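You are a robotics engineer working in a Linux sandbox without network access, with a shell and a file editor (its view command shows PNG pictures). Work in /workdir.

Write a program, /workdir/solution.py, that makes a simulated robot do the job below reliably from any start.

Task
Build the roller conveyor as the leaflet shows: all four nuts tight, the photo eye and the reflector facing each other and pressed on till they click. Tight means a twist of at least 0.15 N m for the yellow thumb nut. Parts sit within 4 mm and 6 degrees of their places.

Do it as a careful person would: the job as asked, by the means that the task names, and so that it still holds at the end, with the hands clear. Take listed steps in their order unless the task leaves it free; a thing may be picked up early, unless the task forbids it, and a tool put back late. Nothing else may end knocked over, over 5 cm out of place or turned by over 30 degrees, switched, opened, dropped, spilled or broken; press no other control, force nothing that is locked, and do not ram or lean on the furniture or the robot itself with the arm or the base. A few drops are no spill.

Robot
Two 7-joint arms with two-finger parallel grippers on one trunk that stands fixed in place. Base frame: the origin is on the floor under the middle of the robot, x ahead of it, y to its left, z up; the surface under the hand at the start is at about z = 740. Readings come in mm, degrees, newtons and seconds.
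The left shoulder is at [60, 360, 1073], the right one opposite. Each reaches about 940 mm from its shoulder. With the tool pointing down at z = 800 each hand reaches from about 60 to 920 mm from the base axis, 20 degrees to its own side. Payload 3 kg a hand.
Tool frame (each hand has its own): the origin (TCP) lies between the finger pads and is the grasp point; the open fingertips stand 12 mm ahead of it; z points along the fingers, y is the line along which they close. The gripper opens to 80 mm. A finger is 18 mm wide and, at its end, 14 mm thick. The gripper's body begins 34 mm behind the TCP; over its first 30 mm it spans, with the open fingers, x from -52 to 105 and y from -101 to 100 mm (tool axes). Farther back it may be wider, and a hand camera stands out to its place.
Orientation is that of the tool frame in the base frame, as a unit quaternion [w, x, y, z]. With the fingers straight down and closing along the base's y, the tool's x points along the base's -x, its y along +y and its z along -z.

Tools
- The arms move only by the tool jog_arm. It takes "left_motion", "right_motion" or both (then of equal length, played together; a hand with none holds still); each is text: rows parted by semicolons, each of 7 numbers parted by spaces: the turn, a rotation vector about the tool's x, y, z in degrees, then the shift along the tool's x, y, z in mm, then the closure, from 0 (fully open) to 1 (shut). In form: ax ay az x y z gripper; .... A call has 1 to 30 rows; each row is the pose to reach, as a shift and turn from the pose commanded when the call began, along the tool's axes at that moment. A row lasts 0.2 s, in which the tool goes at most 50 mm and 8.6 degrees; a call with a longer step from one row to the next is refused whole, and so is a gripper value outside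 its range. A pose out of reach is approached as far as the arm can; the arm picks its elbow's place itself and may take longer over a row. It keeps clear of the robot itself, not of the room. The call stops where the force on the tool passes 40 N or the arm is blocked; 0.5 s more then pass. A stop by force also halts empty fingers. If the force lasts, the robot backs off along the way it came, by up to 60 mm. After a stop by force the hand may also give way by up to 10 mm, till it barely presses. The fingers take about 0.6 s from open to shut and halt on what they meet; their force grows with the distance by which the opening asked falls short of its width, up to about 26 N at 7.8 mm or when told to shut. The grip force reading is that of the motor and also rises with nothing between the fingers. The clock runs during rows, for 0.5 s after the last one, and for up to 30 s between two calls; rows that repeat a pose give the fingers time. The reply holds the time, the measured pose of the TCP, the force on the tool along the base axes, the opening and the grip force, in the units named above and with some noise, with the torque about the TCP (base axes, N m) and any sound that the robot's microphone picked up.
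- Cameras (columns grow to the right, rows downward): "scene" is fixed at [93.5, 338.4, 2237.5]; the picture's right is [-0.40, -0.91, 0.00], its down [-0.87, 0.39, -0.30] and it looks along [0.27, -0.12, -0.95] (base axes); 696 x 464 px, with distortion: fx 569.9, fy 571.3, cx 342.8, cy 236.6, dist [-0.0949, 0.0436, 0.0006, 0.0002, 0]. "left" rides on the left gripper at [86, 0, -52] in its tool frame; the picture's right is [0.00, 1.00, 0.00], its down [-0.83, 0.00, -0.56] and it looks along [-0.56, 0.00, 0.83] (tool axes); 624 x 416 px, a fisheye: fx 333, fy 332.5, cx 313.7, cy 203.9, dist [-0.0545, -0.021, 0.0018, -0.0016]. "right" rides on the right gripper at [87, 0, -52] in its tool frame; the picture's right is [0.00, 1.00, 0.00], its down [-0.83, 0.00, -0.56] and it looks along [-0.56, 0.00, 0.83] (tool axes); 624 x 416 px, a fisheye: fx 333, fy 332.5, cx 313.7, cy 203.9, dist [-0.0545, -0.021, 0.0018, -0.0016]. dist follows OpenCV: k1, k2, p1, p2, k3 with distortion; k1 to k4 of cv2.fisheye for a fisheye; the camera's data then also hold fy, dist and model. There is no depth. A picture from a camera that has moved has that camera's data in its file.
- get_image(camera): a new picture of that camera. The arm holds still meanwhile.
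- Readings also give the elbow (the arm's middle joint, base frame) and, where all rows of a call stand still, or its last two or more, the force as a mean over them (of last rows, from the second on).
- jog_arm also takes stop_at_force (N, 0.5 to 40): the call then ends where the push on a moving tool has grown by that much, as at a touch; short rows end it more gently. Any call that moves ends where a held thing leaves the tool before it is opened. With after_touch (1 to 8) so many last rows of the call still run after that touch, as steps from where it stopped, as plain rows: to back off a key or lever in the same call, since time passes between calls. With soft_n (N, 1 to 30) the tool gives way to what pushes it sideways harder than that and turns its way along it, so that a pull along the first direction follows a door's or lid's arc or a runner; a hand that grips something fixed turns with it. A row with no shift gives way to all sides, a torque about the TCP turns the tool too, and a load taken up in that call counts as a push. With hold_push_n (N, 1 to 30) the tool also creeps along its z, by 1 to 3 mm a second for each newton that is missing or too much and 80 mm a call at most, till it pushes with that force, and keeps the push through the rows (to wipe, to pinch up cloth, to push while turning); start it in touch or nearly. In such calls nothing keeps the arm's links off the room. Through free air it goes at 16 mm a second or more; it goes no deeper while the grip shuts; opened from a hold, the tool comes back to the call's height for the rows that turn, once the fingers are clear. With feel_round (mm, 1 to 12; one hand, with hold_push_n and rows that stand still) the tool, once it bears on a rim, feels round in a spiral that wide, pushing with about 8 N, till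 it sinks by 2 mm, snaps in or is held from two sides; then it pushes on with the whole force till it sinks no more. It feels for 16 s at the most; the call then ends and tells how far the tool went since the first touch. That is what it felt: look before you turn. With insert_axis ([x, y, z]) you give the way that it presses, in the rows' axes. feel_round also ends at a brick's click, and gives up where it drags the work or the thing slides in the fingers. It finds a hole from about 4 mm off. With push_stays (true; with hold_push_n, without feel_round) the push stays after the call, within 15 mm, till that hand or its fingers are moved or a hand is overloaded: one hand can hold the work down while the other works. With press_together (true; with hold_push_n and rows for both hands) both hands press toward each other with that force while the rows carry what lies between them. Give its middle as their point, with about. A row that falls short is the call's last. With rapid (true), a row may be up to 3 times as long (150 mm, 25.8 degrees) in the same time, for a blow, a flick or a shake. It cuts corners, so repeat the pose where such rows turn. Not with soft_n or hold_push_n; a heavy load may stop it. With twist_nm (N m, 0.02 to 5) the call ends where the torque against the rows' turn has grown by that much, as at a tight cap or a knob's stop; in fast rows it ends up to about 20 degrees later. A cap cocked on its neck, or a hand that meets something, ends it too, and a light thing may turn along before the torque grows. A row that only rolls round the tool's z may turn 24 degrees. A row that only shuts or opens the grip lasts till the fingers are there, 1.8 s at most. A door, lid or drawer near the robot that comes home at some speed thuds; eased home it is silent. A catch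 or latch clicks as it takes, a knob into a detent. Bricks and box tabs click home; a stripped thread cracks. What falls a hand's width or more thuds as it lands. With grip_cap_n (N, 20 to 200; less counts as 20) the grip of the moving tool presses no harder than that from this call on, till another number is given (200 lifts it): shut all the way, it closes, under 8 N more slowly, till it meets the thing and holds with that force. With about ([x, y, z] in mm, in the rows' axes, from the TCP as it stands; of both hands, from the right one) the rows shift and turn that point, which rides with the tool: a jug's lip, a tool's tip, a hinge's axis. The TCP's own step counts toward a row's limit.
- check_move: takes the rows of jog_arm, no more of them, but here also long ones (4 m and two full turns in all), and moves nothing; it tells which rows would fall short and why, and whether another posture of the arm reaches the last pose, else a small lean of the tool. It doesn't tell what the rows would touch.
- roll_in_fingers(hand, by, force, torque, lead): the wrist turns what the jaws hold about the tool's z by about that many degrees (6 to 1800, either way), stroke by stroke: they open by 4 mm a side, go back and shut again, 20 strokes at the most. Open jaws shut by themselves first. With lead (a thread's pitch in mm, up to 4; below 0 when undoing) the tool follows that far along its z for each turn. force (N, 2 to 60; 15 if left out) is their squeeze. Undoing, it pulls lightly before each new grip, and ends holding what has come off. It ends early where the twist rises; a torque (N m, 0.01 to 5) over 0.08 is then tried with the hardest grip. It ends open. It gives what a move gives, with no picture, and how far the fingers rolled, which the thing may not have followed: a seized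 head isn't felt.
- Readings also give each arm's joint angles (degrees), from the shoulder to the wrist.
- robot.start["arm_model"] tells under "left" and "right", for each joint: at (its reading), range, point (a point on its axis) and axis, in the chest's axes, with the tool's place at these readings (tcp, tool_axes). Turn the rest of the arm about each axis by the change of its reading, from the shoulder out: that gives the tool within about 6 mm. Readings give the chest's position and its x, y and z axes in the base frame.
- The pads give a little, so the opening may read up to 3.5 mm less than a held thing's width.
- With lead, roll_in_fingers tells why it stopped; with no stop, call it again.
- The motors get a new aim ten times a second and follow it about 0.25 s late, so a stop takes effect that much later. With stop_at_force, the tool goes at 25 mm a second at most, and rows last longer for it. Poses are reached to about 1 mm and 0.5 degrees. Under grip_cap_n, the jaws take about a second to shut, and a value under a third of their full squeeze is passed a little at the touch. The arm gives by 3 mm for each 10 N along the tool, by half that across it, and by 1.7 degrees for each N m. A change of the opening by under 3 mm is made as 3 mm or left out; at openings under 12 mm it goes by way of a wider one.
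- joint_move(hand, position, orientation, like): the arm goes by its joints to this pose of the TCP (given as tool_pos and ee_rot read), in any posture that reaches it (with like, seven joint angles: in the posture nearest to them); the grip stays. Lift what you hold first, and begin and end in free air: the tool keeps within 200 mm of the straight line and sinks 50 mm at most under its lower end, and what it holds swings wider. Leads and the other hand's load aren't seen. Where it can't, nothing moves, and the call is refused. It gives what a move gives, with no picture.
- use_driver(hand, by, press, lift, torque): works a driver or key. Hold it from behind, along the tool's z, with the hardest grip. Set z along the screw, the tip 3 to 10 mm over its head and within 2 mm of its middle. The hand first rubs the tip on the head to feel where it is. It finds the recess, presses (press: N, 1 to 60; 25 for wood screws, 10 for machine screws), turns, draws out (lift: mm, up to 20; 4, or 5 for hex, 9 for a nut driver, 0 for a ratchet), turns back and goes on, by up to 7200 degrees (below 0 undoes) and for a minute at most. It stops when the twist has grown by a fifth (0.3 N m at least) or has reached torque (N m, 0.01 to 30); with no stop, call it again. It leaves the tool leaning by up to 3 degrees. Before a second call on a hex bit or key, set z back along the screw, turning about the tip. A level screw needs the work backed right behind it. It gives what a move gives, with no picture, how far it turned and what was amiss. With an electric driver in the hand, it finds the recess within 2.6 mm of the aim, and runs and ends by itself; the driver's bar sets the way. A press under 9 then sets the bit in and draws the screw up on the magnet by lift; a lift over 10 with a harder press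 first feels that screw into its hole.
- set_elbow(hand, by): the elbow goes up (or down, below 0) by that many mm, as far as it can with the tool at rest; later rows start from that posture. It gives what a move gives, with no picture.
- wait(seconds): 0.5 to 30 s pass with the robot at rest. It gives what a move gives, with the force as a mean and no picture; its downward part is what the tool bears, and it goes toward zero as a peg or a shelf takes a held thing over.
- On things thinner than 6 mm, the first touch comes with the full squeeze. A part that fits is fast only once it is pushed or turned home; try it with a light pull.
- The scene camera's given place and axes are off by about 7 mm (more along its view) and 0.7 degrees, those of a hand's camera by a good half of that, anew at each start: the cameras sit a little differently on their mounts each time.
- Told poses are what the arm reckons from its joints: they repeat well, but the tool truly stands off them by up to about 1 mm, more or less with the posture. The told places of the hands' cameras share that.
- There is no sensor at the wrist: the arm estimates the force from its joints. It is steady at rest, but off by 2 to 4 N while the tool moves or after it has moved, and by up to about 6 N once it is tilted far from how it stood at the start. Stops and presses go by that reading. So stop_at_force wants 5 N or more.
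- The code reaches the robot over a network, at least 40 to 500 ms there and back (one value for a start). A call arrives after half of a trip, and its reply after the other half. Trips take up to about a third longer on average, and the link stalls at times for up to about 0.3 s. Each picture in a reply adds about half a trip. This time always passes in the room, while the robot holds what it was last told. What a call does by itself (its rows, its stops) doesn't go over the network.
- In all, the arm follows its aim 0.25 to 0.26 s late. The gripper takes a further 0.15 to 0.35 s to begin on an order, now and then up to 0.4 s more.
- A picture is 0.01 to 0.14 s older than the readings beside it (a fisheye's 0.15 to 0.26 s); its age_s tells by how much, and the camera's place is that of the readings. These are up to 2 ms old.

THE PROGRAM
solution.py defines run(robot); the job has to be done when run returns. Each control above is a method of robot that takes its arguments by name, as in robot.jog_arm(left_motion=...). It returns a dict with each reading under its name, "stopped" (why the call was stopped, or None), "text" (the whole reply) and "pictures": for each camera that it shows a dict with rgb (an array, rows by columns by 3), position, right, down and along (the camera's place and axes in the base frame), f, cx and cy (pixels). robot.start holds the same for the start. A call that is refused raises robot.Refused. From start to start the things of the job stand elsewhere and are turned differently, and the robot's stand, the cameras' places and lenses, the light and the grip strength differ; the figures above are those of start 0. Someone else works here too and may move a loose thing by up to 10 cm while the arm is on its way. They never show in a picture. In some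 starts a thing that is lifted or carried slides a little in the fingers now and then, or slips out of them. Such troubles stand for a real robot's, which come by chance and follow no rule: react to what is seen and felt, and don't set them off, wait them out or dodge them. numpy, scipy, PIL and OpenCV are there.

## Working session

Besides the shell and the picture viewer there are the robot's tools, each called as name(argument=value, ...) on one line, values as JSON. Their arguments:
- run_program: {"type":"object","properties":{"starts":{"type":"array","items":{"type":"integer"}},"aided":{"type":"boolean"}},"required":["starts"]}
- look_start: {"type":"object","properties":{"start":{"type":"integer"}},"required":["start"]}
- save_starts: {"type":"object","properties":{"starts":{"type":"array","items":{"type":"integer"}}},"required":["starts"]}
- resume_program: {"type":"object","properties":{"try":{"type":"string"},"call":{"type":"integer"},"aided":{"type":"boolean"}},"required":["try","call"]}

Start 0 reads:
t: 0.0
left_tool_pos: [454.5, 358.3, 1029.7]
left_ee_rot: [0.0, 0.0, 1.0, 0.0]
left_ft_force: [0.0, 0.0, 0.0]
left_moment: [0.0, 0.0, 0.0]
left_width: 79.9
left_grasp_force: 0.2
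left_joint angles: [1.3, -23.9, -1.1, 149.9, -0.5, 54.0, 0.7]
left_elbow: [7.1, 363.0, 1395.1]
right_tool_pos: [519.6, -43.2, 1120.4]
right_ee_rot: [0.0, 0.0, 1.0, 0.0]
right_ft_force: [0.0, 0.0, 0.0]
right_moment: [0.0, 0.0, 0.0]
right_width: 79.9
right_grasp_force: 0.2
right_joint angles: [27.5, -0.1, 7.0, 111.2, 0.0, 68.8, 34.6]
right_elbow: [128.1, -313.0, 1388.9]
chest position: [-0.1, 0.0, 1073.1]
chest axes: [[1.0, 0.0, 0.0], [0.0, 1.0, 0.0], [0.0, 0.0, 1.0]]
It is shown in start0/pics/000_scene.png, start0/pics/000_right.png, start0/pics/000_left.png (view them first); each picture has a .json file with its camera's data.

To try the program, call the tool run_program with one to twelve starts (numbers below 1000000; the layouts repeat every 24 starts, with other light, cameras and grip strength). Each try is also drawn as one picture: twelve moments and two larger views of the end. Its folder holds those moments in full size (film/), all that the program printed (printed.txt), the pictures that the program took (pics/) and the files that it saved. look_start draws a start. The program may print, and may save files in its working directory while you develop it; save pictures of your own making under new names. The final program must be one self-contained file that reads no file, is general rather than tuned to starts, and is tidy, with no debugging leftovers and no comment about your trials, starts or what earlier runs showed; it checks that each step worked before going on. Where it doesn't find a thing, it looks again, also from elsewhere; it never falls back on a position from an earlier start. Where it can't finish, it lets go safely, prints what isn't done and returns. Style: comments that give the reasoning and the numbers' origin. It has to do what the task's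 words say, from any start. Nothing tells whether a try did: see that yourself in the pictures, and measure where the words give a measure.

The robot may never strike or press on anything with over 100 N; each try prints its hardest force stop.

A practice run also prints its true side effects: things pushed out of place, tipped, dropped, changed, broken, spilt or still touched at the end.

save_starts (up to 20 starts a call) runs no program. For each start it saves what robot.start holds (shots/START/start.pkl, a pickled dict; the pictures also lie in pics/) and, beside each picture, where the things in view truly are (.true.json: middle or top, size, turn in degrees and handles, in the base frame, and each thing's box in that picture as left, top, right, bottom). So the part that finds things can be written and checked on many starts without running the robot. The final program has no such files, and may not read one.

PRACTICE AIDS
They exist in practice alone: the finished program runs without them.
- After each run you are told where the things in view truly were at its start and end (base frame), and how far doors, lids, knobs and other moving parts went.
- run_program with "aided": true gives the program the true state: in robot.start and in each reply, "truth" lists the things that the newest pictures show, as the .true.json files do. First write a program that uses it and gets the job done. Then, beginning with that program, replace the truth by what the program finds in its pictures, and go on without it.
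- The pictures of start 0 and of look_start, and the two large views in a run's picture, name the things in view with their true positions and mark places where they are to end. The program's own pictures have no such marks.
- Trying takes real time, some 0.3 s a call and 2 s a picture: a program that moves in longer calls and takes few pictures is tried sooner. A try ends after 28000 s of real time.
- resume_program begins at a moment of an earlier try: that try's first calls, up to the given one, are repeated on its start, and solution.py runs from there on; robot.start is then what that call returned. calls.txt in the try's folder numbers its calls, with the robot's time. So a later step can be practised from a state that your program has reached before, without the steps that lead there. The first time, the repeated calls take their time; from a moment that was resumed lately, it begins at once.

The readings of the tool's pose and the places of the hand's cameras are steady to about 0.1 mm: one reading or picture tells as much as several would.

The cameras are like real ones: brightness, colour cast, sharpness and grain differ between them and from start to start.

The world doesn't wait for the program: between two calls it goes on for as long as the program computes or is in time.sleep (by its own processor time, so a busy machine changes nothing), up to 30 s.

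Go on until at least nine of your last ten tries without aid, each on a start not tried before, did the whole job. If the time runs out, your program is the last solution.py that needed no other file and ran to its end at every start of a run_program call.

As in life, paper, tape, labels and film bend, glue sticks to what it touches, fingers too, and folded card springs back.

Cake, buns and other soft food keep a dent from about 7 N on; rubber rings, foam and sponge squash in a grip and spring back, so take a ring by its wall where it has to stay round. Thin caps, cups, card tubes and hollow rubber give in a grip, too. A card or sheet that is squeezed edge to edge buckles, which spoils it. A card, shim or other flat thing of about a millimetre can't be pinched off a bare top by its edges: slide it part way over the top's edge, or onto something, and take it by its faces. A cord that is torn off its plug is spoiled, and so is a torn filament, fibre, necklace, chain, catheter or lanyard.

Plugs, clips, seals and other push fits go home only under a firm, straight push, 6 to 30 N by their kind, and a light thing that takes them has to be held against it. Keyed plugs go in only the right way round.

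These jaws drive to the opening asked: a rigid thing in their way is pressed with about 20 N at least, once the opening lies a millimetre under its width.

```bash
cd /workdir; ls -laR . | head -50; for f in start0/pics/*.json; do echo $f; cat $f; echo; done; nproc; free -g; python3 -V
```

```text
.:
total 16
drwxr-xr-x  4 agent agent 4096 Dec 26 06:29 .
drwxr-xr-x 22 root  root  4096 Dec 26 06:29 ..
drwxr-xr-x  2 agent agent 4096 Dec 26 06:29 pics
drwxr-xr-x  3 agent agent 4096 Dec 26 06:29 start0

./pics:
total 8
drwxr-xr-x 2 agent agent 4096 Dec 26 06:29 .
drwxr-xr-x 4 agent agent 4096 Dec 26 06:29 ..

./start0:
total 12
drwxr-xr-x 3 agent agent 4096 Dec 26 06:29 .
drwxr-xr-x 4 agent agent 4096 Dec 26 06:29 ..
drwxr-xr-x 2 agent agent 4096 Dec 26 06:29 pics

./start0/pics:
total 1256
drwxr-xr-x 2 agent agent   4096 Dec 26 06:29 .
drwxr-xr-x 3 agent agent   4096 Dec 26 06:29 ..
-rw-r--r-- 1 agent agent    271 Jan  1  1970 000_left.json
-rw-r--r-- 1 agent agent 412710 Jan  1  1970 000_left.png
-rw-r--r-- 1 agent agent    269 Jan  1  1970 000_right.json
-rw-r--r-- 1 agent agent 414732 Jan  1  1970 000_right.png
-rw-r--r-- 1 agent agent    273 Jan  1  1970 000_scene.json
-rw-r--r-- 1 agent agent 433776 Jan  1  1970 000_scene.png
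start0/pics/000_left.json
{"position": [368.4, 358.0, 1080.7], "right": [-0.0007, 1.0, 0.0012], "down": [0.8264, -0.0002, 0.5631], "along": [0.5631, 0.0015, -0.8264], "f": 333.0, "cx": 313.7, "cy": 203.9, "fy": 332.5, "dist": [-0.0545, -0.021, 0.0018, -0.0016], "model": "fisheye", "age_s": 0.214}
start0/pics/000_right.json
{"position": [433.6, -43.6, 1172.4], "right": [0.0005, 1.0, 0.002], "down": [0.8264, -0.0016, 0.5629], "along": [0.5629, 0.0014, -0.8264], "f": 333.0, "cx": 313.7, "cy": 203.9, "fy": 332.5, "dist": [-0.0545, -0.021, 0.0018, -0.0016], "model": "fisheye", "age_s": 0.227}
start0/pics/000_scene.json
{"position": [93.5, 338.4, 2237.5], "right": [-0.4046, -0.9145, 0.0], "down": [-0.873, 0.3862, -0.2979], "along": [0.2724, -0.1205, -0.9546], "f": 569.9, "cx": 342.8, "cy": 236.6, "fy": 571.3, "dist": [-0.0949, 0.0436, 0.0006, 0.0002, 0], "model": "radial", "age_s": 0.043}
2
               total        used        free      shared  buff/cache   available
Mem:               3           0           3           0           0           3
Swap:              0           0           0
Python 3.13.15
```

View /workdir/start0/pics/000_scene.png

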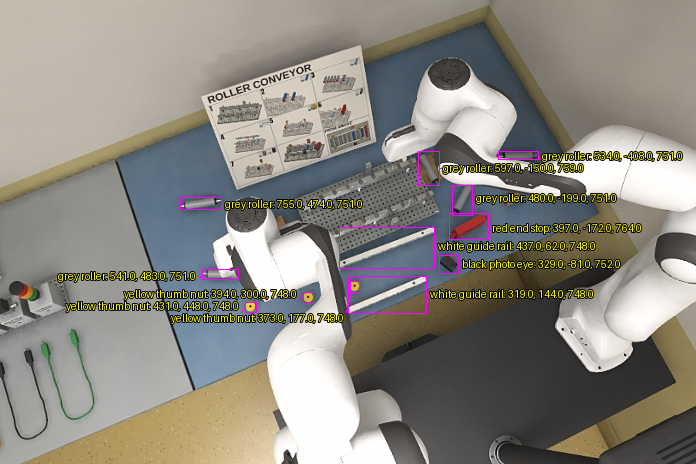

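View /workdir/start0/pics/000_right.png

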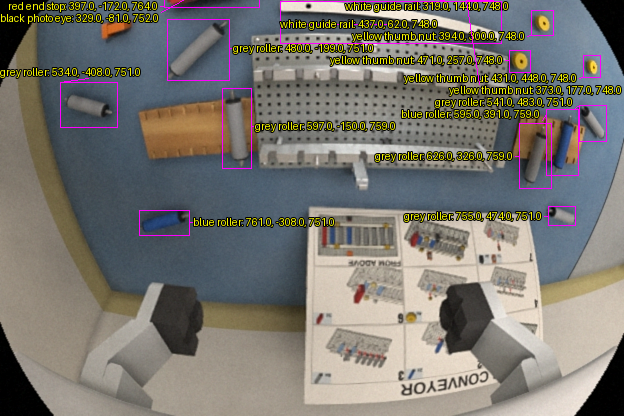

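View /workdir/start0/pics/000_left.png

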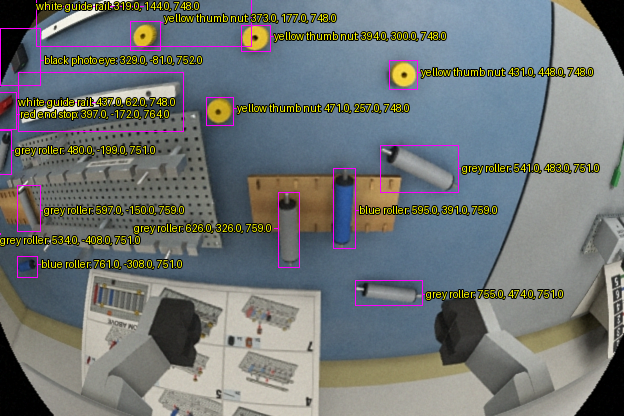

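save_starts(starts=[0,1,2,3,4,5,6,7,8,9,10,11])

```text
shots/0: start.pkl, pics/000_scene.true.json, pics/000_right.true.json, pics/000_left.true.json
shots/1: start.pkl, pics/000_scene.true.json, pics/000_right.true.json, pics/000_left.true.json
shots/2: start.pkl, pics/000_scene.true.json, pics/000_right.true.json, pics/000_left.true.json
shots/3: start.pkl, pics/000_scene.true.json, pics/000_right.true.json, pics/000_left.true.json
shots/4: start.pkl, pics/000_scene.true.json, pics/000_right.true.json, pics/000_left.true.json
shots/5: start.pkl, pics/000_scene.true.json, pics/000_right.true.json, pics/000_left.true.json
shots/6: start.pkl, pics/000_scene.true.json, pics/000_right.true.json, pics/000_left.true.json
shots/7: start.pkl, pics/000_scene.true.json, pics/000_right.true.json, pics/000_left.true.json
shots/8: start.pkl, pics/000_scene.true.json, pics/000_right.true.json, pics/000_left.true.json
shots/9: start.pkl, pics/000_scene.true.json, pics/000_right.true.json, pics/000_left.true.json
shots/10: start.pkl, pics/000_scene.true.json, pics/000_right.true.json, pics/000_left.true.json
shots/11: start.pkl, pics/000_scene.true.json, pics/000_right.true.json, pics/000_left.true.json
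```

look_start(start=1)

```text
t: 0.0
left_tool_pos: [583.0, 239.7, 1059.5]
left_ee_rot: [-0.001, 0.0, 1.0, 0.0]
left_ft_force: [0.0, 0.0, 0.0]
left_moment: [0.0, 0.0, 0.0]
left_width: 80.0
left_grasp_force: 0.0
left_joint angles: [8.9, -1.1, 4.0, 121.6, 0.1, 59.6, 12.8]
left_elbow: [134.0, 343.1, 1391.0]
right_tool_pos: [639.3, -264.6, 1105.5]
right_ee_rot: [0.0, 0.0, 1.0, 0.0]
right_ft_force: [0.0, 0.0, 0.0]
right_moment: [0.0, 0.0, 0.0]
right_width: 80.0
right_grasp_force: 0.0
right_joint angles: [6.2, 5.5, 3.3, 106.5, -0.4, 68.1, 9.6]
right_elbow: [171.0, -342.9, 1379.9]
chest position: [-0.1, 0.0, 1072.9]
chest axes: [[1.0, 0.0, 0.0], [0.0, 1.0, 0.0], [0.0, 0.0, 1.0]]
pictures: runs/002_start1/pics/000_scene.png, runs/002_start1/pics/000_right.png, runs/002_start1/pics/000_left.png
```

```bash
cd /workdir; ls -R shots/0 runs; for c in scene right left; do echo $c; python3 -c "
import json
d=json.load(open('shots/0/pics/000_$c.true.json'))
if isinstance(d,dict):
  for k,v in d.items():
    if isinstance(v,list):
      print(k)
      for t in v: print('  ',t)
    else: print(k,v)
else:
  for t in d: print(t)
"; done; python3 -c "
import pickle
s=pickle.load(open('shots/0/start.pkl','rb'))
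for k,v in s.items():
  if k=='pictures':
    for c,p in v.items(): print(c,{a:(b if a!='rgb' else b.shape) for a,b in p.items()})
  else: print(k,repr(v))
"
```

```text
runs:
002_start1

runs/002_start1:
pics

runs/002_start1/pics:
000_left.json
000_left.png
000_right.json
000_right.png
000_scene.json
000_scene.png

shots/0:
pics
start.pkl

shots/0/pics:
000_left.json
000_left.png
000_left.true.json
000_right.json
000_right.png
000_right.true.json
000_scene.json
000_scene.png
000_scene.true.json
scene
time_s 0.0
things
   {'name': 'grey roller', 'centre': [755.0, 474.0, 751.0], 'size': [22.0, 114.0, 22.0], 'yaw': 166.0, 'tilt': 0, 'foot_top_z': [740.0, 762.0], 'box': [180, 197, 221, 209]}
   {'name': 'grey roller', 'centre': [534.0, -408.0, 751.0], 'size': [22.0, 114.0, 22.0], 'yaw': 159.0, 'tilt': 0, 'foot_top_z': [740.0, 762.0], 'box': [498, 151, 538, 159]}
   {'name': 'grey roller', 'centre': [626.0, 326.0, 759.0], 'size': [22.0, 114.0, 22.0], 'yaw': -90.0, 'tilt': 4, 'foot_top_z': [748.0, 771.0]}
   {'name': 'grey roller', 'centre': [541.0, 483.0, 751.0], 'size': [22.0, 114.0, 22.0], 'yaw': -25.0, 'tilt': 81, 'foot_top_z': [738.0, 763.0], 'box': [202, 269, 238, 279]}
   {'name': 'grey roller', 'centre': [597.0, -150.0, 759.0], 'size': [22.0, 114.0, 22.0], 'yaw': -88.0, 'tilt': 3, 'foot_top_z': [747.0, 771.0], 'box': [418, 151, 439, 185]}
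   {'name': 'blue roller', 'centre': [595.0, 391.0, 759.0], 'size': [22.0, 114.0, 22.0], 'yaw': -90.0, 'tilt': 3, 'foot_top_z': [747.0, 771.0]}
   {'name': 'grey roller', 'centre': [480.0, -199.0, 751.0], 'size': [22.0, 114.0, 22.0], 'yaw': -143.0, 'tilt': 0, 'foot_top_z': [740.0, 762.0], 'box': [452, 185, 472, 215]}
   {'name': 'blue roller', 'centre': [761.0, -308.0, 751.0], 'size': [22.0, 114.0, 22.0], 'yaw': 16.0, 'tilt': 0, 'foot_top_z': [740.0, 762.0]}
   {'name': 'white guide rail', 'centre': [319.0, 144.0, 748.0], 'size': [296.0, 14.0, 16.0], 'yaw': -91.0, 'tilt': 0, 'foot_top_z': [740.0, 756.0], 'box': [348, 276, 426, 313]}
   {'name': 'white guide rail', 'centre': [437.0, 62.0, 748.0], 'size': [296.0, 14.0, 16.0], 'yaw': -92.0, 'tilt': 0, 'foot_top_z': [740.0, 756.0], 'box': [339, 227, 434, 268]}
   {'name': 'red end stop', 'centre': [397.0, -172.0, 764.0], 'size': [20.0, 116.0, 48.0], 'yaw': -176.0, 'tilt': 0, 'foot_top_z': [740.0, 788.0], 'box': [449, 213, 488, 239]}
   {'name': 'yellow thumb nut', 'centre': [471.0, 257.0, 748.0], 'size': [26.0, 24.0, 16.0], 'yaw': 10.0, 'tilt': 0, 'foot_top_z': [740.0, 756.0]}
   {'name': 'yellow thumb nut', 'centre': [394.0, 300.0, 748.0], 'size': [26.0, 24.0, 16.0], 'yaw': -38.0, 'tilt': 0, 'foot_top_z': [740.0, 756.0], 'box': [303, 292, 313, 303]}
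   {'name': 'yellow thumb nut', 'centre': [431.0, 448.0, 748.0], 'size': [26.0, 24.0, 16.0], 'yaw': 47.0, 'tilt': 0, 'foot_top_z': [740.0, 756.0], 'box': [245, 302, 256, 312]}
   {'name': 'yellow thumb nut', 'centre': [373.0, 177.0, 748.0], 'size': [26.0, 24.0, 16.0], 'yaw': -38.0, 'tilt': 0, 'foot_top_z': [740.0, 756.0], 'box': [350, 281, 359, 292]}
   {'name': 'black photo eye', 'centre': [329.0, -81.0, 752.0], 'size': [24.0, 28.0, 42.0], 'yaw': 20.0, 'tilt': 90, 'foot_top_z': [740.0, 764.0], 'box': [439, 255, 458, 273]}
right
time_s 0.0
things
   {'name': 'grey roller', 'centre': [755.0, 474.0, 751.0], 'size': [22.0, 114.0, 22.0], 'yaw': 166.0, 'tilt': 0, 'foot_top_z': [740.0, 762.0], 'box': [548, 206, 575, 225]}
   {'name': 'grey roller', 'centre': [534.0, -408.0, 751.0], 'size': [22.0, 114.0, 22.0], 'yaw': 159.0, 'tilt': 0, 'foot_top_z': [740.0, 762.0], 'box': [60, 82, 117, 127]}
   {'name': 'grey roller', 'centre': [626.0, 326.0, 759.0], 'size': [22.0, 114.0, 22.0], 'yaw': -90.0, 'tilt': 4, 'foot_top_z': [748.0, 771.0], 'box': [519, 123, 551, 188]}
   {'name': 'grey roller', 'centre': [541.0, 483.0, 751.0], 'size': [22.0, 114.0, 22.0], 'yaw': -25.0, 'tilt': 81, 'foot_top_z': [738.0, 763.0], 'box': [579, 105, 606, 141]}
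   {'name': 'grey roller', 'centre': [597.0, -150.0, 759.0], 'size': [22.0, 114.0, 22.0], 'yaw': -88.0, 'tilt': 3, 'foot_top_z': [747.0, 771.0], 'box': [222, 88, 251, 168]}
   {'name': 'blue roller', 'centre': [595.0, 391.0, 759.0], 'size': [22.0, 114.0, 22.0], 'yaw': -90.0, 'tilt': 3, 'foot_top_z': [747.0, 771.0], 'box': [546, 109, 578, 175]}
   {'name': 'grey roller', 'centre': [480.0, -199.0, 751.0], 'size': [22.0, 114.0, 22.0], 'yaw': -143.0, 'tilt': 0, 'foot_top_z': [740.0, 762.0], 'box': [167, 19, 229, 80]}
   {'name': 'blue roller', 'centre': [761.0, -308.0, 751.0], 'size': [22.0, 114.0, 22.0], 'yaw': 16.0, 'tilt': 0, 'foot_top_z': [740.0, 762.0], 'box': [139, 210, 189, 235]}
   {'name': 'white guide rail', 'centre': [319.0, 144.0, 748.0], 'size': [296.0, 14.0, 16.0], 'yaw': -91.0, 'tilt': 0, 'foot_top_z': [740.0, 756.0], 'box': [345, -75, 544, -10]}
   {'name': 'white guide rail', 'centre': [437.0, 62.0, 748.0], 'size': [296.0, 14.0, 16.0], 'yaw': -92.0, 'tilt': 0, 'foot_top_z': [740.0, 756.0], 'box': [280, 1, 501, 43]}
   {'name': 'red end stop', 'centre': [397.0, -172.0, 764.0], 'size': [20.0, 116.0, 48.0], 'yaw': -176.0, 'tilt': 0, 'foot_top_z': [740.0, 788.0], 'box': [164, -30, 259, 7]}
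   {'name': 'yellow thumb nut', 'centre': [471.0, 257.0, 748.0], 'size': [26.0, 24.0, 16.0], 'yaw': 10.0, 'tilt': 0, 'foot_top_z': [740.0, 756.0], 'box': [509, 50, 530, 72]}
   {'name': 'yellow thumb nut', 'centre': [394.0, 300.0, 748.0], 'size': [26.0, 24.0, 16.0], 'yaw': -38.0, 'tilt': 0, 'foot_top_z': [740.0, 756.0], 'box': [531, 10, 553, 35]}
   {'name': 'yellow thumb nut', 'centre': [431.0, 448.0, 748.0], 'size': [26.0, 24.0, 16.0], 'yaw': 47.0, 'tilt': 0, 'foot_top_z': [740.0, 756.0], 'box': [583, 55, 600, 77]}
   {'name': 'yellow thumb nut', 'centre': [373.0, 177.0, 748.0], 'size': [26.0, 24.0, 16.0], 'yaw': -38.0, 'tilt': 0, 'foot_top_z': [740.0, 756.0], 'box': [466, -24, 493, 0]}
   {'name': 'black photo eye', 'centre': [329.0, -81.0, 752.0], 'size': [24.0, 28.0, 42.0], 'yaw': 20.0, 'tilt': 90, 'foot_top_z': [740.0, 764.0], 'box': [265, -80, 303, -46]}
left
time_s 0.0
things
   {'name': 'grey roller', 'centre': [755.0, 474.0, 751.0], 'size': [22.0, 114.0, 22.0], 'yaw': 166.0, 'tilt': 0, 'foot_top_z': [740.0, 762.0], 'box': [355, 280, 422, 305]}
   {'name': 'grey roller', 'centre': [534.0, -408.0, 751.0], 'size': [22.0, 114.0, 22.0], 'yaw': 159.0, 'tilt': 0, 'foot_top_z': [740.0, 762.0], 'box': [-24, 174, -12, 195]}
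   {'name': 'grey roller', 'centre': [626.0, 326.0, 759.0], 'size': [22.0, 114.0, 22.0], 'yaw': -90.0, 'tilt': 4, 'foot_top_z': [748.0, 771.0], 'box': [278, 192, 299, 267]}
   {'name': 'grey roller', 'centre': [541.0, 483.0, 751.0], 'size': [22.0, 114.0, 22.0], 'yaw': -25.0, 'tilt': 81, 'foot_top_z': [738.0, 763.0], 'box': [380, 145, 458, 192]}
   {'name': 'grey roller', 'centre': [597.0, -150.0, 759.0], 'size': [22.0, 114.0, 22.0], 'yaw': -88.0, 'tilt': 3, 'foot_top_z': [747.0, 771.0], 'box': [17, 185, 40, 231]}
   {'name': 'blue roller', 'centre': [595.0, 391.0, 759.0], 'size': [22.0, 114.0, 22.0], 'yaw': -90.0, 'tilt': 3, 'foot_top_z': [747.0, 771.0], 'box': [333, 168, 355, 248]}
   {'name': 'grey roller', 'centre': [480.0, -199.0, 751.0], 'size': [22.0, 114.0, 22.0], 'yaw': -143.0, 'tilt': 0, 'foot_top_z': [740.0, 762.0], 'box': [-5, 130, 11, 174]}
   {'name': 'blue roller', 'centre': [761.0, -308.0, 751.0], 'size': [22.0, 114.0, 22.0], 'yaw': 16.0, 'tilt': 0, 'foot_top_z': [740.0, 762.0], 'box': [17, 256, 37, 277]}
   {'name': 'white guide rail', 'centre': [319.0, 144.0, 748.0], 'size': [296.0, 14.0, 16.0], 'yaw': -91.0, 'tilt': 0, 'foot_top_z': [740.0, 756.0], 'box': [36, -38, 251, 46]}
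   {'name': 'white guide rail', 'centre': [437.0, 62.0, 748.0], 'size': [296.0, 14.0, 16.0], 'yaw': -92.0, 'tilt': 0, 'foot_top_z': [740.0, 756.0], 'box': [18, 72, 183, 131]}
   {'name': 'red end stop', 'centre': [397.0, -172.0, 764.0], 'size': [20.0, 116.0, 48.0], 'yaw': -176.0, 'tilt': 0, 'foot_top_z': [740.0, 788.0], 'box': [-18, 92, 16, 129]}
   {'name': 'yellow thumb nut', 'centre': [471.0, 257.0, 748.0], 'size': [26.0, 24.0, 16.0], 'yaw': 10.0, 'tilt': 0, 'foot_top_z': [740.0, 756.0], 'box': [206, 97, 233, 125]}
   {'name': 'yellow thumb nut', 'centre': [394.0, 300.0, 748.0], 'size': [26.0, 24.0, 16.0], 'yaw': -38.0, 'tilt': 0, 'foot_top_z': [740.0, 756.0], 'box': [241, 25, 270, 51]}
   {'name': 'yellow thumb nut', 'centre': [431.0, 448.0, 748.0], 'size': [26.0, 24.0, 16.0], 'yaw': 47.0, 'tilt': 0, 'foot_top_z': [740.0, 756.0], 'box': [389, 60, 417, 89]}
   {'name': 'yellow thumb nut', 'centre': [373.0, 177.0, 748.0], 'size': [26.0, 24.0, 16.0], 'yaw': -38.0, 'tilt': 0, 'foot_top_z': [740.0, 756.0], 'box': [130, 21, 160, 50]}
   {'name': 'black photo eye', 'centre': [329.0, -81.0, 752.0], 'size': [24.0, 28.0, 42.0], 'yaw': 20.0, 'tilt': 90, 'foot_top_z': [740.0, 764.0], 'box': [0, 28, 40, 85]}
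stopped None
text 't: 0.0\nleft_tool_pos: [454.5, 358.3, 1029.7]\nleft_ee_rot: [0.0, 0.0, 1.0, 0.0]\nleft_ft_force: [0.0, 0.0, 0.0]\nleft_moment: [0.0, 0.0, 0.0]\nleft_width: 79.9\nleft_grasp_force: 0.2\nleft_joint angles: [1.3, -23.9, -1.1, 149.9, -0.5, 54.0, 0.7]\nleft_elbow: [7.1, 363.0, 1395.1]\nright_tool_pos: [519.6, -43.2, 1120.4]\nright_ee_rot: [0.0, 0.0, 1.0, 0.0]\nright_ft_force: [0.0, 0.0, 0.0]\nright_moment: [0.0, 0.0, 0.0]\nright_width: 79.9\nright_grasp_force: 0.2\nright_joint angles: [27.5, -0.1, 7.0, 111.2, 0.0, 68.8, 34.6]\nright_elbow: [128.1, -313.0, 1388.9]\nchest position: [-0.1, 0.0, 1073.1]\nchest axes: [[1.0, 0.0, 0.0], [0.0, 1.0, 0.0], [0.0, 0.0, 1.0]]'
t 0.0
left_tool_pos [454.5, 358.3, 1029.7]
left_ee_rot [0.0, 0.0, 1.0, 0.0]
left_ft_force [0.0, 0.0, 0.0]
left_moment [0.0, 0.0, 0.0]
left_width 79.9
left_grasp_force 0.2
left_joint angles [1.3, -23.9, -1.1, 149.9, -0.5, 54.0, 0.7]
left_elbow [7.1, 363.0, 1395.1]
right_tool_pos [519.6, -43.2, 1120.4]
right_ee_rot [0.0, 0.0, 1.0, 0.0]
right_ft_force [0.0, 0.0, 0.0]
right_moment [0.0, 0.0, 0.0]
right_width 79.9
right_grasp_force 0.2
right_joint angles [27.5, -0.1, 7.0, 111.2, 0.0, 68.8, 34.6]
right_elbow [128.1, -313.0, 1388.9]
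chest position [-0.1, 0.0, 1073.1]
chest axes [[1.0, 0.0, 0.0], [0.0, 1.0, 0.0], [0.0, 0.0, 1.0]]
scene {'position': array([  93.5,  338.4, 2237.5]), 'right': array([-0.4046, -0.9145,  0.    ]), 'down': array([-0.873 ,  0.3862, -0.2979]), 'along': array([ 0.2724, -0.1205, -0.9546]), 'f': 569.9, 'cx': 342.8, 'cy': 236.6, 'fy': 571.3, 'dist': array([-0.0949,  0.0436,  0.0006,  0.0002,  0.    ]), 'model': 'radial', 'age_s': 0.043, 'rgb': (464, 696, 3)}
right {'position': array([ 433.6,  -43.6, 1172.4]), 'right': array([5.e-04, 1.e+00, 2.e-03]), 'down': array([ 0.8264, -0.0016,  0.5629]), 'along': array([ 0.5629,  0.0014, -0.8264]), 'f': 333.0, 'cx': 313.7, 'cy': 203.9, 'fy': 332.5, 'dist': array([-0.0545, -0.021 ,  0.0018, -0.0016]), 'model': 'fisheye', 'age_s': 0.227, 'rgb': (416, 624, 3)}
left {'position': array([ 368.4,  358. , 1080.7]), 'right': array([-7.0e-04,  1.0e+00,  1.2e-03]), 'down': array([ 8.264e-01, -2.000e-04,  5.631e-01]), 'along': array([ 0.5631,  0.0015, -0.8264]), 'f': 333.0, 'cx': 313.7, 'cy': 203.9, 'fy': 332.5, 'dist': array([-0.0545, -0.021 ,  0.0018, -0.0016]), 'model': 'fisheye', 'age_s': 0.214, 'rgb': (416, 624, 3)}
arm_model {'left': {'at': [1.34, -23.93, -1.06, 149.88, -0.54, 54.04, 0.7], 'range': [[-164.0, 164.0], [-99.0, 99.0], [-164.0, 164.0], [6.0, 174.0], [-164.0, 164.0], [-33.0, 179.0], [-209.0, 119.0]], 'point': [[60.0, 360.0, 0.0], [60.0, 360.0, 0.0], [-68.1, 363.0, 288.8], [7.3, 362.8, 322.3], [366.5, 359.2, 163.6], [366.5, 359.2, 163.6], [454.5, 358.2, 56.6]], 'axis': [[0.0, 0.0, -1.0], [0.0234, 0.9997, 0.0], [0.4055, -0.0095, -0.914], [0.0065, 1.0, -0.0075], [-0.8095, 0.0096, 0.5871], [0.012, 0.9999, 0.0001], [-0.0001, -0.0001, 1.0]], 'slides': [False, False, False, False, False, False, False], 'tcp': [454.5, 358.2, -43.4], 'tool_axes':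 [[-1.0, -0.0003, -0.0001], [-0.0003, 1.0, 0.0001], [0.0001, 0.0001, -1.0]]}, 'right': {'at': [27.52, -0.08, 7.03, 111.25, 0.05, 68.8, 34.56], 'range': [[-164.0, 164.0], [-99.0, 99.0], [-164.0, 164.0], [6.0, 174.0], [-164.0, 164.0], [-33.0, 179.0], [-209.0, 119.0]], 'point': [[60.0, -360.0, 0.0], [60.0, -360.0, 0.0], [59.6, -360.2, 316.0], [127.6, -313.4, 316.1], [447.1, -93.5, 254.4], [447.1, -93.5, 254.4], [519.6, -43.5, 147.4]], 'axis': [[0.0, 0.0, 1.0], [-0.462, 0.8869, 0.0], [-0.0012, -0.0006, 1.0], [-0.567, 0.8237, -0.0002], [0.7682, 0.5287, -0.3611], [-0.5668, 0.8239, 0.0006], [0.0001, 0.0008, -1.0]], 'slides': [False, False, False, False, False, False, False], 'tcp': [519.6, -43.4, 47.4], 'tool_axes': [[-1.0, 0.0006, -0.0001], [0.0006, 1.0, 0.0008], [0.0001, 0.0008, -1.0]]}}
```

View /workdir/runs/002_start1/pics/000_scene.png

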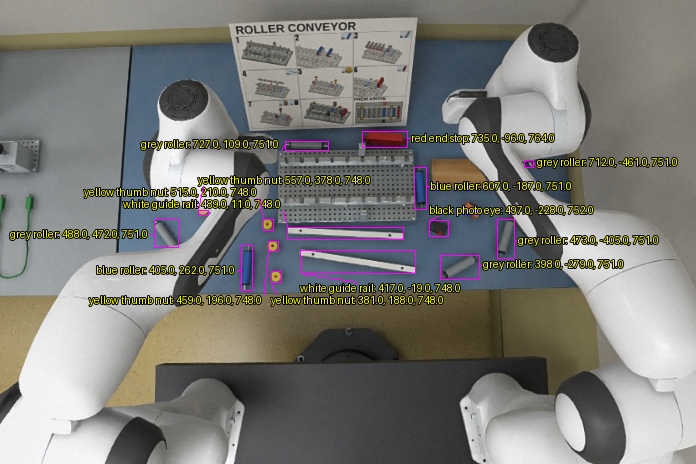

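View /workdir/runs/002_start1/pics/000_left.png

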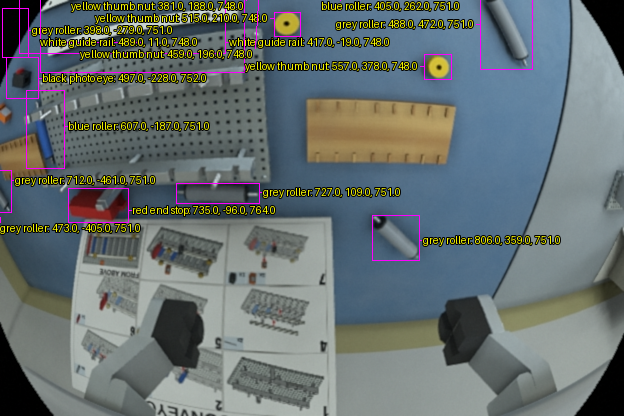

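save_starts(starts=[12,13,14,15,16,17,18,19,20,21,22,23])

```text
shots/12: start.pkl, pics/000_scene.true.json, pics/000_right.true.json, pics/000_left.true.json
shots/13: start.pkl, pics/000_scene.true.json, pics/000_right.true.json, pics/000_left.true.json
shots/14: start.pkl, pics/000_scene.true.json, pics/000_right.true.json, pics/000_left.true.json
shots/15: start.pkl, pics/000_scene.true.json, pics/000_right.true.json, pics/000_left.true.json
shots/16: start.pkl, pics/000_scene.true.json, pics/000_right.true.json, pics/000_left.true.json
shots/17: start.pkl, pics/000_scene.true.json, pics/000_right.true.json, pics/000_left.true.json
shots/18: start.pkl, pics/000_scene.true.json, pics/000_right.true.json, pics/000_left.true.json
shots/19: start.pkl, pics/000_scene.true.json, pics/000_right.true.json, pics/000_left.true.json
shots/20: start.pkl, pics/000_scene.true.json, pics/000_right.true.json, pics/000_left.true.json
shots/21: start.pkl, pics/000_scene.true.json, pics/000_right.true.json, pics/000_left.true.json
shots/22: start.pkl, pics/000_scene.true.json, pics/000_right.true.json, pics/000_left.true.json
shots/23: start.pkl, pics/000_scene.true.json, pics/000_right.true.json, pics/000_left.true.json
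```

```bash
cd /workdir; mkdir -p view; python3 -c "
import cv2, numpy as np
for g in range(2):
  ims=[cv2.imread(f'shots/{i}/pics/000_scene.png') for i in range(g*6,g*6+6)]
  ims=[cv2.resize(i,(696,464)) for i in ims]
  cv2.imwrite(f'view/sc{g}.png',np.vstack([np.hstack(ims[0:2]),np.hstack(ims[2:4]),np.hstack(ims[4:6])]))
"; pip list 2>/dev/null
```

```text
(no output)
```

View /workdir/view/sc0.png

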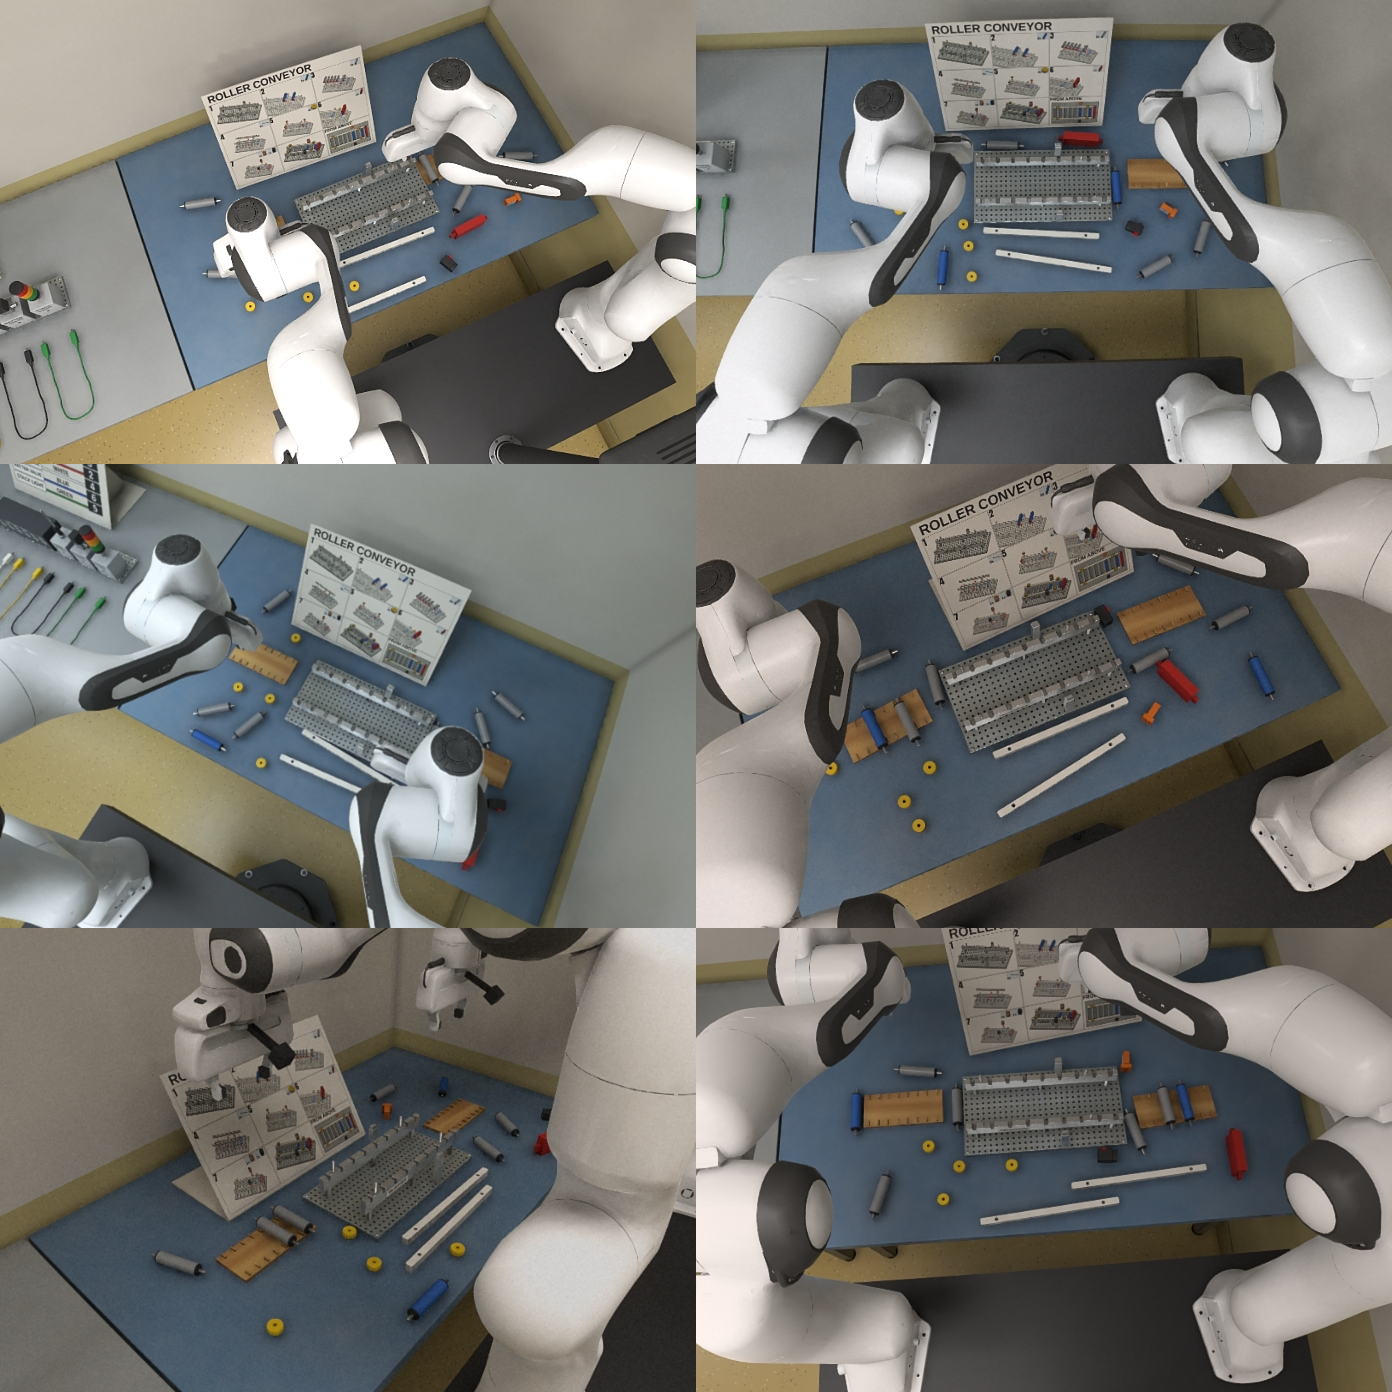

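```bash
cd /workdir; python3 -c "
import numpy, scipy, cv2, PIL
print(numpy.__version__, scipy.__version__, cv2.__version__, PIL.__version__)
import importlib
for m in ['matplotlib','sklearn','skimage','torch','numba','mujoco']:
  try: importlib.import_module(m); print(m,'ok')
  except Exception as e: print(m,'no')
"; which gcc g++ cc; python3 -c "
import json,pickle
for s in range(24):
  d=json.load(open(f'shots/{s}/pics/000_scene.true.json'))
  st=pickle.load(open(f'shots/{s}/start.pkl','rb'))
  print('start',s,'L',st['left_tool_pos'],'R',st['right_tool_pos'],st['chest position'], st['pictures']['scene']['position'])
  names={}
  for t in d['things']: names.setdefault(t['name'],[]).append(t)
  print('   ',{k:len(v) for k,v in names.items()}, 'z', min(t['foot_top_z'][0] for t in d['things']), [k for k in d if k not in('things','time_s')])
"
```

```text
2.3.5 1.16.1 4.12.0 12.3.0
matplotlib no
sklearn no
skimage no
torch no
numba no
mujoco ok
start 0 L [454.5, 358.3, 1029.7] R [519.6, -43.2, 1120.4] [-0.1, 0.0, 1073.1] [  93.5  338.4 2237.5]
    {'grey roller': 6, 'blue roller': 2, 'white guide rail': 2, 'red end stop': 1, 'yellow thumb nut': 4, 'black photo eye': 1} z 738.0 []
start 1 L [583.0, 239.7, 1059.5] R [639.3, -264.6, 1105.5] [-0.1, 0.0, 1072.9] [ 289.7   19.1 1968.3]
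    {'grey roller': 6, 'blue roller': 2, 'white guide rail': 2, 'red end stop': 1, 'yellow thumb nut': 4, 'black photo eye': 1} z 738.0 []
start 2 L [609.0, 317.3, 1033.0] R [508.7, -181.2, 1025.4] [-0.1, 0.0, 1073.0] [ 322.3 -101.9 1867.1]
    {'grey roller': 6, 'blue roller': 2, 'white guide rail': 2, 'red end stop': 1, 'yellow thumb nut': 4, 'black photo eye': 1} z 735.0 []
start 3 L [584.6, 373.4, 1032.1] R [586.7, -161.5, 1117.1] [-0.0, -0.0, 1073.0] [ 140.1  140.6 1869.6]
    {'grey roller': 6, 'blue roller': 2, 'white guide rail': 2, 'red end stop': 1, 'yellow thumb nut': 4, 'black photo eye': 1} z 738.0 []
start 4 L [603.0, 305.9, 1058.6] R [515.6, -162.6, 1051.6] [-0.1, 0.1, 1073.1] [ -10.9  795.6 1433. ]
    {'grey roller': 6, 'blue roller': 2, 'white guide rail': 2, 'red end stop': 1, 'yellow thumb nut': 4, 'black photo eye': 1} z 740.0 []
start 5 L [605.7, 330.3, 1046.6] R [591.1, -126.5, 1093.5] [-0.2, 0.1, 1073.1] [  10.4   48.8 1910.3]
    {'grey roller': 6, 'blue roller': 2, 'white guide rail': 2, 'red end stop': 1, 'yellow thumb nut': 4, 'black photo eye': 1} z 738.0 []
start 6 L [606.7, 227.5, 1039.6] R [663.3, -188.4, 1089.4] [-0.1, 0.1, 1072.8] [  35.8  -10.8 1900.4]
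    {'grey roller': 6, 'blue roller': 2, 'white guide rail': 2, 'red end stop': 1, 'yellow thumb nut': 4, 'black photo eye': 1} z 736.0 []
start 7 L [557.0, 273.5, 1068.9] R [520.2, -207.7, 1032.3] [0.0, -0.1, 1073.0] [  11.9  -47.  1893.2]
    {'grey roller': 6, 'blue roller': 2, 'white guide rail': 2, 'red end stop': 1, 'yellow thumb nut': 4, 'black photo eye': 1} z 735.0 []
start 8 L [433.4, 329.4, 1071.3] R [643.2, -110.7, 1053.4] [0.1, -0.0, 1072.9] [-205.1 1440.5 1867.6]
    {'grey roller': 6, 'blue roller': 2, 'white guide rail': 2, 'red end stop': 1, 'yellow thumb nut': 4, 'black photo eye': 1} z 737.0 []
start 9 L [499.6, 391.2, 1026.1] R [574.8, -103.5, 1103.2] [-0.1, 0.0, 1073.0] [  32.7 1078.1 2242.7]
    {'grey roller': 6, 'blue roller': 2, 'white guide rail': 2, 'red end stop': 1, 'yellow thumb nut': 4, 'black photo eye': 1} z 738.0 []
start 10 L [473.5, 219.8, 1057.2] R [505.8, -259.1, 1021.6] [0.0, 0.0, 1073.0] [ -58.9  904.  2271.1]
    {'grey roller': 6, 'blue roller': 2, 'white guide rail': 2, 'red end stop': 1, 'yellow thumb nut': 4, 'black photo eye': 1} z 738.0 []
start 11 L [496.8, 276.9, 1117.9] R [520.0, -171.7, 1113.9] [-0.2, -0.1, 1073.0] [ -23.   797.7 1458.2]
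    {'grey roller': 6, 'blue roller': 2, 'white guide rail': 2, 'red end stop': 1, 'yellow thumb nut': 4, 'black photo eye': 1} z 738.0 []
start 12 L [511.4, 197.1, 1061.1] R [595.6, -273.7, 1019.2] [-0.1, -0.1, 1073.0] [ 175.4   66.1 1996.9]
    {'grey roller': 6, 'blue roller': 2, 'white guide rail': 2, 'red end stop': 1, 'yellow thumb nut': 4, 'black photo eye': 1} z 738.0 []
start 13 L [600.7, 349.1, 1120.0] R [649.9, -184.7, 1063.6] [0.1, 0.1, 1072.9] [ 141.8   -8.  1944.3]
    {'grey roller': 6, 'blue roller': 2, 'white guide rail': 2, 'red end stop': 1, 'yellow thumb nut': 4, 'black photo eye': 1} z 738.0 []
start 14 L [506.2, 309.3, 1032.1] R [562.1, -112.9, 1082.3] [0.1, -0.0, 1072.9] [  45.3   42.4 2238.2]
    {'grey roller': 6, 'blue roller': 2, 'white guide rail': 2, 'red end stop': 1, 'yellow thumb nut': 4, 'black photo eye': 1} z 734.0 []
start 15 L [551.5, 261.0, 1124.3] R [599.4, -187.7, 1120.1] [0.1, 0.2, 1072.9] [ 163.7  275.7 2225.7]
    {'grey roller': 6, 'blue roller': 2, 'white guide rail': 2, 'red end stop': 1, 'yellow thumb nut': 4, 'black photo eye': 1} z 740.0 []
start 16 L [602.5, 221.1, 1053.4] R [629.0, -219.5, 1054.2] [0.2, 0.1, 1073.1] [  74.8  703.2 1435.7]
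    {'grey roller': 6, 'blue roller': 2, 'white guide rail': 2, 'red end stop': 1, 'yellow thumb nut': 4, 'black photo eye': 1} z 738.0 []
start 17 L [588.6, 318.3, 1106.1] R [522.5, -118.9, 1027.1] [-0.0, -0.1, 1072.9] [ 141.7 -413.7 2211.4]
    {'grey roller': 6, 'blue roller': 2, 'white guide rail': 2, 'red end stop': 1, 'yellow thumb nut': 4, 'black photo eye': 1} z 736.0 []
start 18 L [581.9, 226.7, 1110.2] R [468.3, -252.9, 1035.5] [0.2, 0.0, 1073.1] [ 401.3 -260.4 1918.2]
    {'grey roller': 6, 'blue roller': 2, 'white guide rail': 2, 'red end stop': 1, 'yellow thumb nut': 4, 'black photo eye': 1} z 736.0 []
start 19 L [504.4, 229.9, 1072.6] R [535.5, -179.5, 1083.7] [0.1, 0.0, 1073.2] [ 323.2 -119.  1948.5]
    {'grey roller': 6, 'blue roller': 2, 'white guide rail': 2, 'red end stop': 1, 'yellow thumb nut': 4, 'black photo eye': 1} z 735.0 []
start 20 L [556.6, 237.3, 1101.3] R [595.9, -180.7, 1073.6] [0.2, -0.1, 1073.0] [ 120.6  741.8 1405.6]
    {'grey roller': 6, 'blue roller': 2, 'white guide rail': 2, 'red end stop': 1, 'yellow thumb nut': 4, 'black photo eye': 1} z 739.0 []
start 21 L [555.3, 180.5, 1065.7] R [612.3, -279.7, 1055.5] [0.0, 0.0, 1073.0] [ 187.   955.2 1157.9]
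    {'grey roller': 6, 'blue roller': 2, 'white guide rail': 2, 'red end stop': 1, 'yellow thumb nut': 4, 'black photo eye': 1} z 738.0 []
start 22 L [424.7, 291.6, 1037.2] R [505.5, -182.5, 1059.8] [0.1, 0.0, 1072.9] [ 330.5  -88.2 1937. ]
    {'grey roller': 6, 'blue roller': 2, 'white guide rail': 2, 'red end stop': 1, 'yellow thumb nut': 4, 'black photo eye': 1} z 739.0 []
start 23 L [474.2, 242.7, 1097.3] R [569.5, -157.9, 1042.8] [-0.0, 0.2, 1073.2] [ 196.4  326.  1886.3]
    {'grey roller': 6, 'blue roller': 2, 'white guide rail': 2, 'red end stop': 1, 'yellow thumb nut': 4, 'black photo eye': 1} z 740.0 []which: no gcc in (/usr/local/sbin:/usr/local/bin:/usr/sbin:/usr/bin:/sbin:/bin)
which: no g++ in (/usr/local/sbin:/usr/local/bin:/usr/sbin:/usr/bin:/sbin:/bin)
which: no cc in (/usr/local/sbin:/usr/local/bin:/usr/sbin:/usr/bin:/sbin:/bin)
```

```bash
cd /workdir; mkdir -p dev; cat > dev/cam.py <<'EOF'
import json, numpy as np, cv2
class Cam:
    def __init__(s, p, rgb=None):
        s.pos=np.array(p['position'],float)
        R=np.array([p['right'],p['down'],p['along']],float)
        u,_,vt=np.linalg.svd(R); s.R=u@vt
        s.fx=p['f']; s.fy=p.get('fy',p['f']); s.cx=p['cx']; s.cy=p['cy']
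        s.dist=np.array(p['dist'],float); s.fish=p['model']=='fisheye'
        s.rgb=p.get('rgb',rgb)
    def project(s,P):
        P=np.asarray(P,float); q=(P-s.pos)@s.R.T
        if s.fish:
            r=np.hypot(q[...,0],q[...,1]); th=np.arctan2(r,q[...,2]); k=s.dist; t2=th*th
            td=th*(1+t2*(k[0]+t2*(k[1]+t2*(k[2]+t2*k[3])))); sc=td/np.maximum(r,1e-9)
            x=q[...,0]*sc; y=q[...,1]*sc
        else:
            a=q[...,0]/q[...,2]; b=q[...,1]/q[...,2]; k=s.dist; r2=a*a+b*b
            f=1+r2*(k[0]+r2*(k[1]+r2*k[4]))
            x=a*f+2*k[2]*a*b+k[3]*(r2+2*a*a); y=b*f+k[2]*(r2+2*b*b)+2*k[3]*a*b
        return np.stack([s.fx*x+s.cx,s.fy*y+s.cy],-1)
    def ray(s,uv):
        uv=np.asarray(uv,float); x=(uv[...,0]-s.cx)/s.fx; y=(uv[...,1]-s.cy)/s.fy
        k=s.dist
        if s.fish:
            td=np.hypot(x,y); th=td.copy()
            for _ in range(20):
                t2=th*th; th=td/(1+t2*(k[0]+t2*(k[1]+t2*(k[2]+t2*k[3]))))
            sc=np.sin(th)/np.maximum(td,1e-9); q=np.stack([x*sc,y*sc,np.cos(th)],-1)
        else:
            a,b=x.copy(),y.copy()
            for _ in range(20):
                r2=a*a+b*b; f=1+r2*(k[0]+r2*(k[1]+r2*k[4]))
                a=(x-2*k[2]*a*b-k[3]*(r2+2*a*a))/f; b=(y-k[2]*(r2+2*b*b)-2*k[3]*a*b)/f
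            q=np.stack([a,b,np.ones_like(a)],-1); q/=np.linalg.norm(q,axis=-1,keepdims=True)
        return q@s.R
    def on_z(s,uv,z):
        d=s.ray(uv); return s.pos+d*((z-s.pos[2])/d[...,2])[...,None]
def load(path):
    path=path[:-4] if path.endswith('.png') else path
    return Cam(json.load(open(path+'.json')),cv2.imread(path+'.png')[...,::-1].copy())
def triangulate(obs):
    A=np.zeros((3,3)); b=np.zeros(3)
    for c,uv in obs:
        d=c.ray(np.array(uv,float)); M=np.eye(3)-np.outer(d,d); A+=M; b+=M@c.pos
    p=np.linalg.solve(A,b)
    return p,[np.round(c.project(p)-uv,1) for c,uv in obs]
def plane_view(c,o,u,v,nu,nv,step):
    a,b=np.meshgrid(np.arange(nu)*step,np.arange(nv)*step)
    P=np.array(o,float)+a[...,None]*np.array(u,float)+b[...,None]*np.array(v,float)
    uv=c.project(P).astype(np.float32)
    return cv2.remap(c.rgb,uv[...,0],uv[...,1],cv2.INTER_CUBIC)
def save(name,rgb,k=1):
    if k!=1: rgb=cv2.resize(rgb,None,fx=k,fy=k,interpolation=cv2.INTER_CUBIC)
    cv2.imwrite(name,rgb[...,::-1] if rgb.ndim==3 else rgb)
EOF
python3 -c "
import sys; sys.path.insert(0,'dev')
from cam import *
s=load('shots/1/pics/000_scene'); l=load('shots/1/pics/000_left')
# leaflet corners
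print(s.on_z(np.array([[244,131],[408,127]]),740))
print(l.on_z(np.array([[331,217],[80,225]]),740))
s4=load('shots/0/pics/000_scene'); r=load('shots/0/pics/000_right')
print(s4.on_z(np.array([[237,189],[376,141]]),740))
print(triangulate([(s4,(361,45)),(r,(304,404))]))
print(triangulate([(s4,(376,141)),(r,(308,207))]))
"

```

```text
[[ 788.25367774  282.53161942  740.        ]
 [ 793.38944692 -165.21691619  740.        ]]
[[ 769.78740095  263.97039112  740.        ]
 [ 794.02137737 -182.0703569   740.        ]]
[[771.4552238  366.81395756 740.        ]
 [747.94807399 -56.90207988 740.        ]]
(array([ 894.7673569 ,  -62.26566083, 1003.05017363]), [array([-1.7,  1.3]), array([-3.5,  1.3])])
(array([749.28070229, -56.06381706, 725.96386195]), [array([-0.7,  1.9]), array([-2.3,  2.7])])
```

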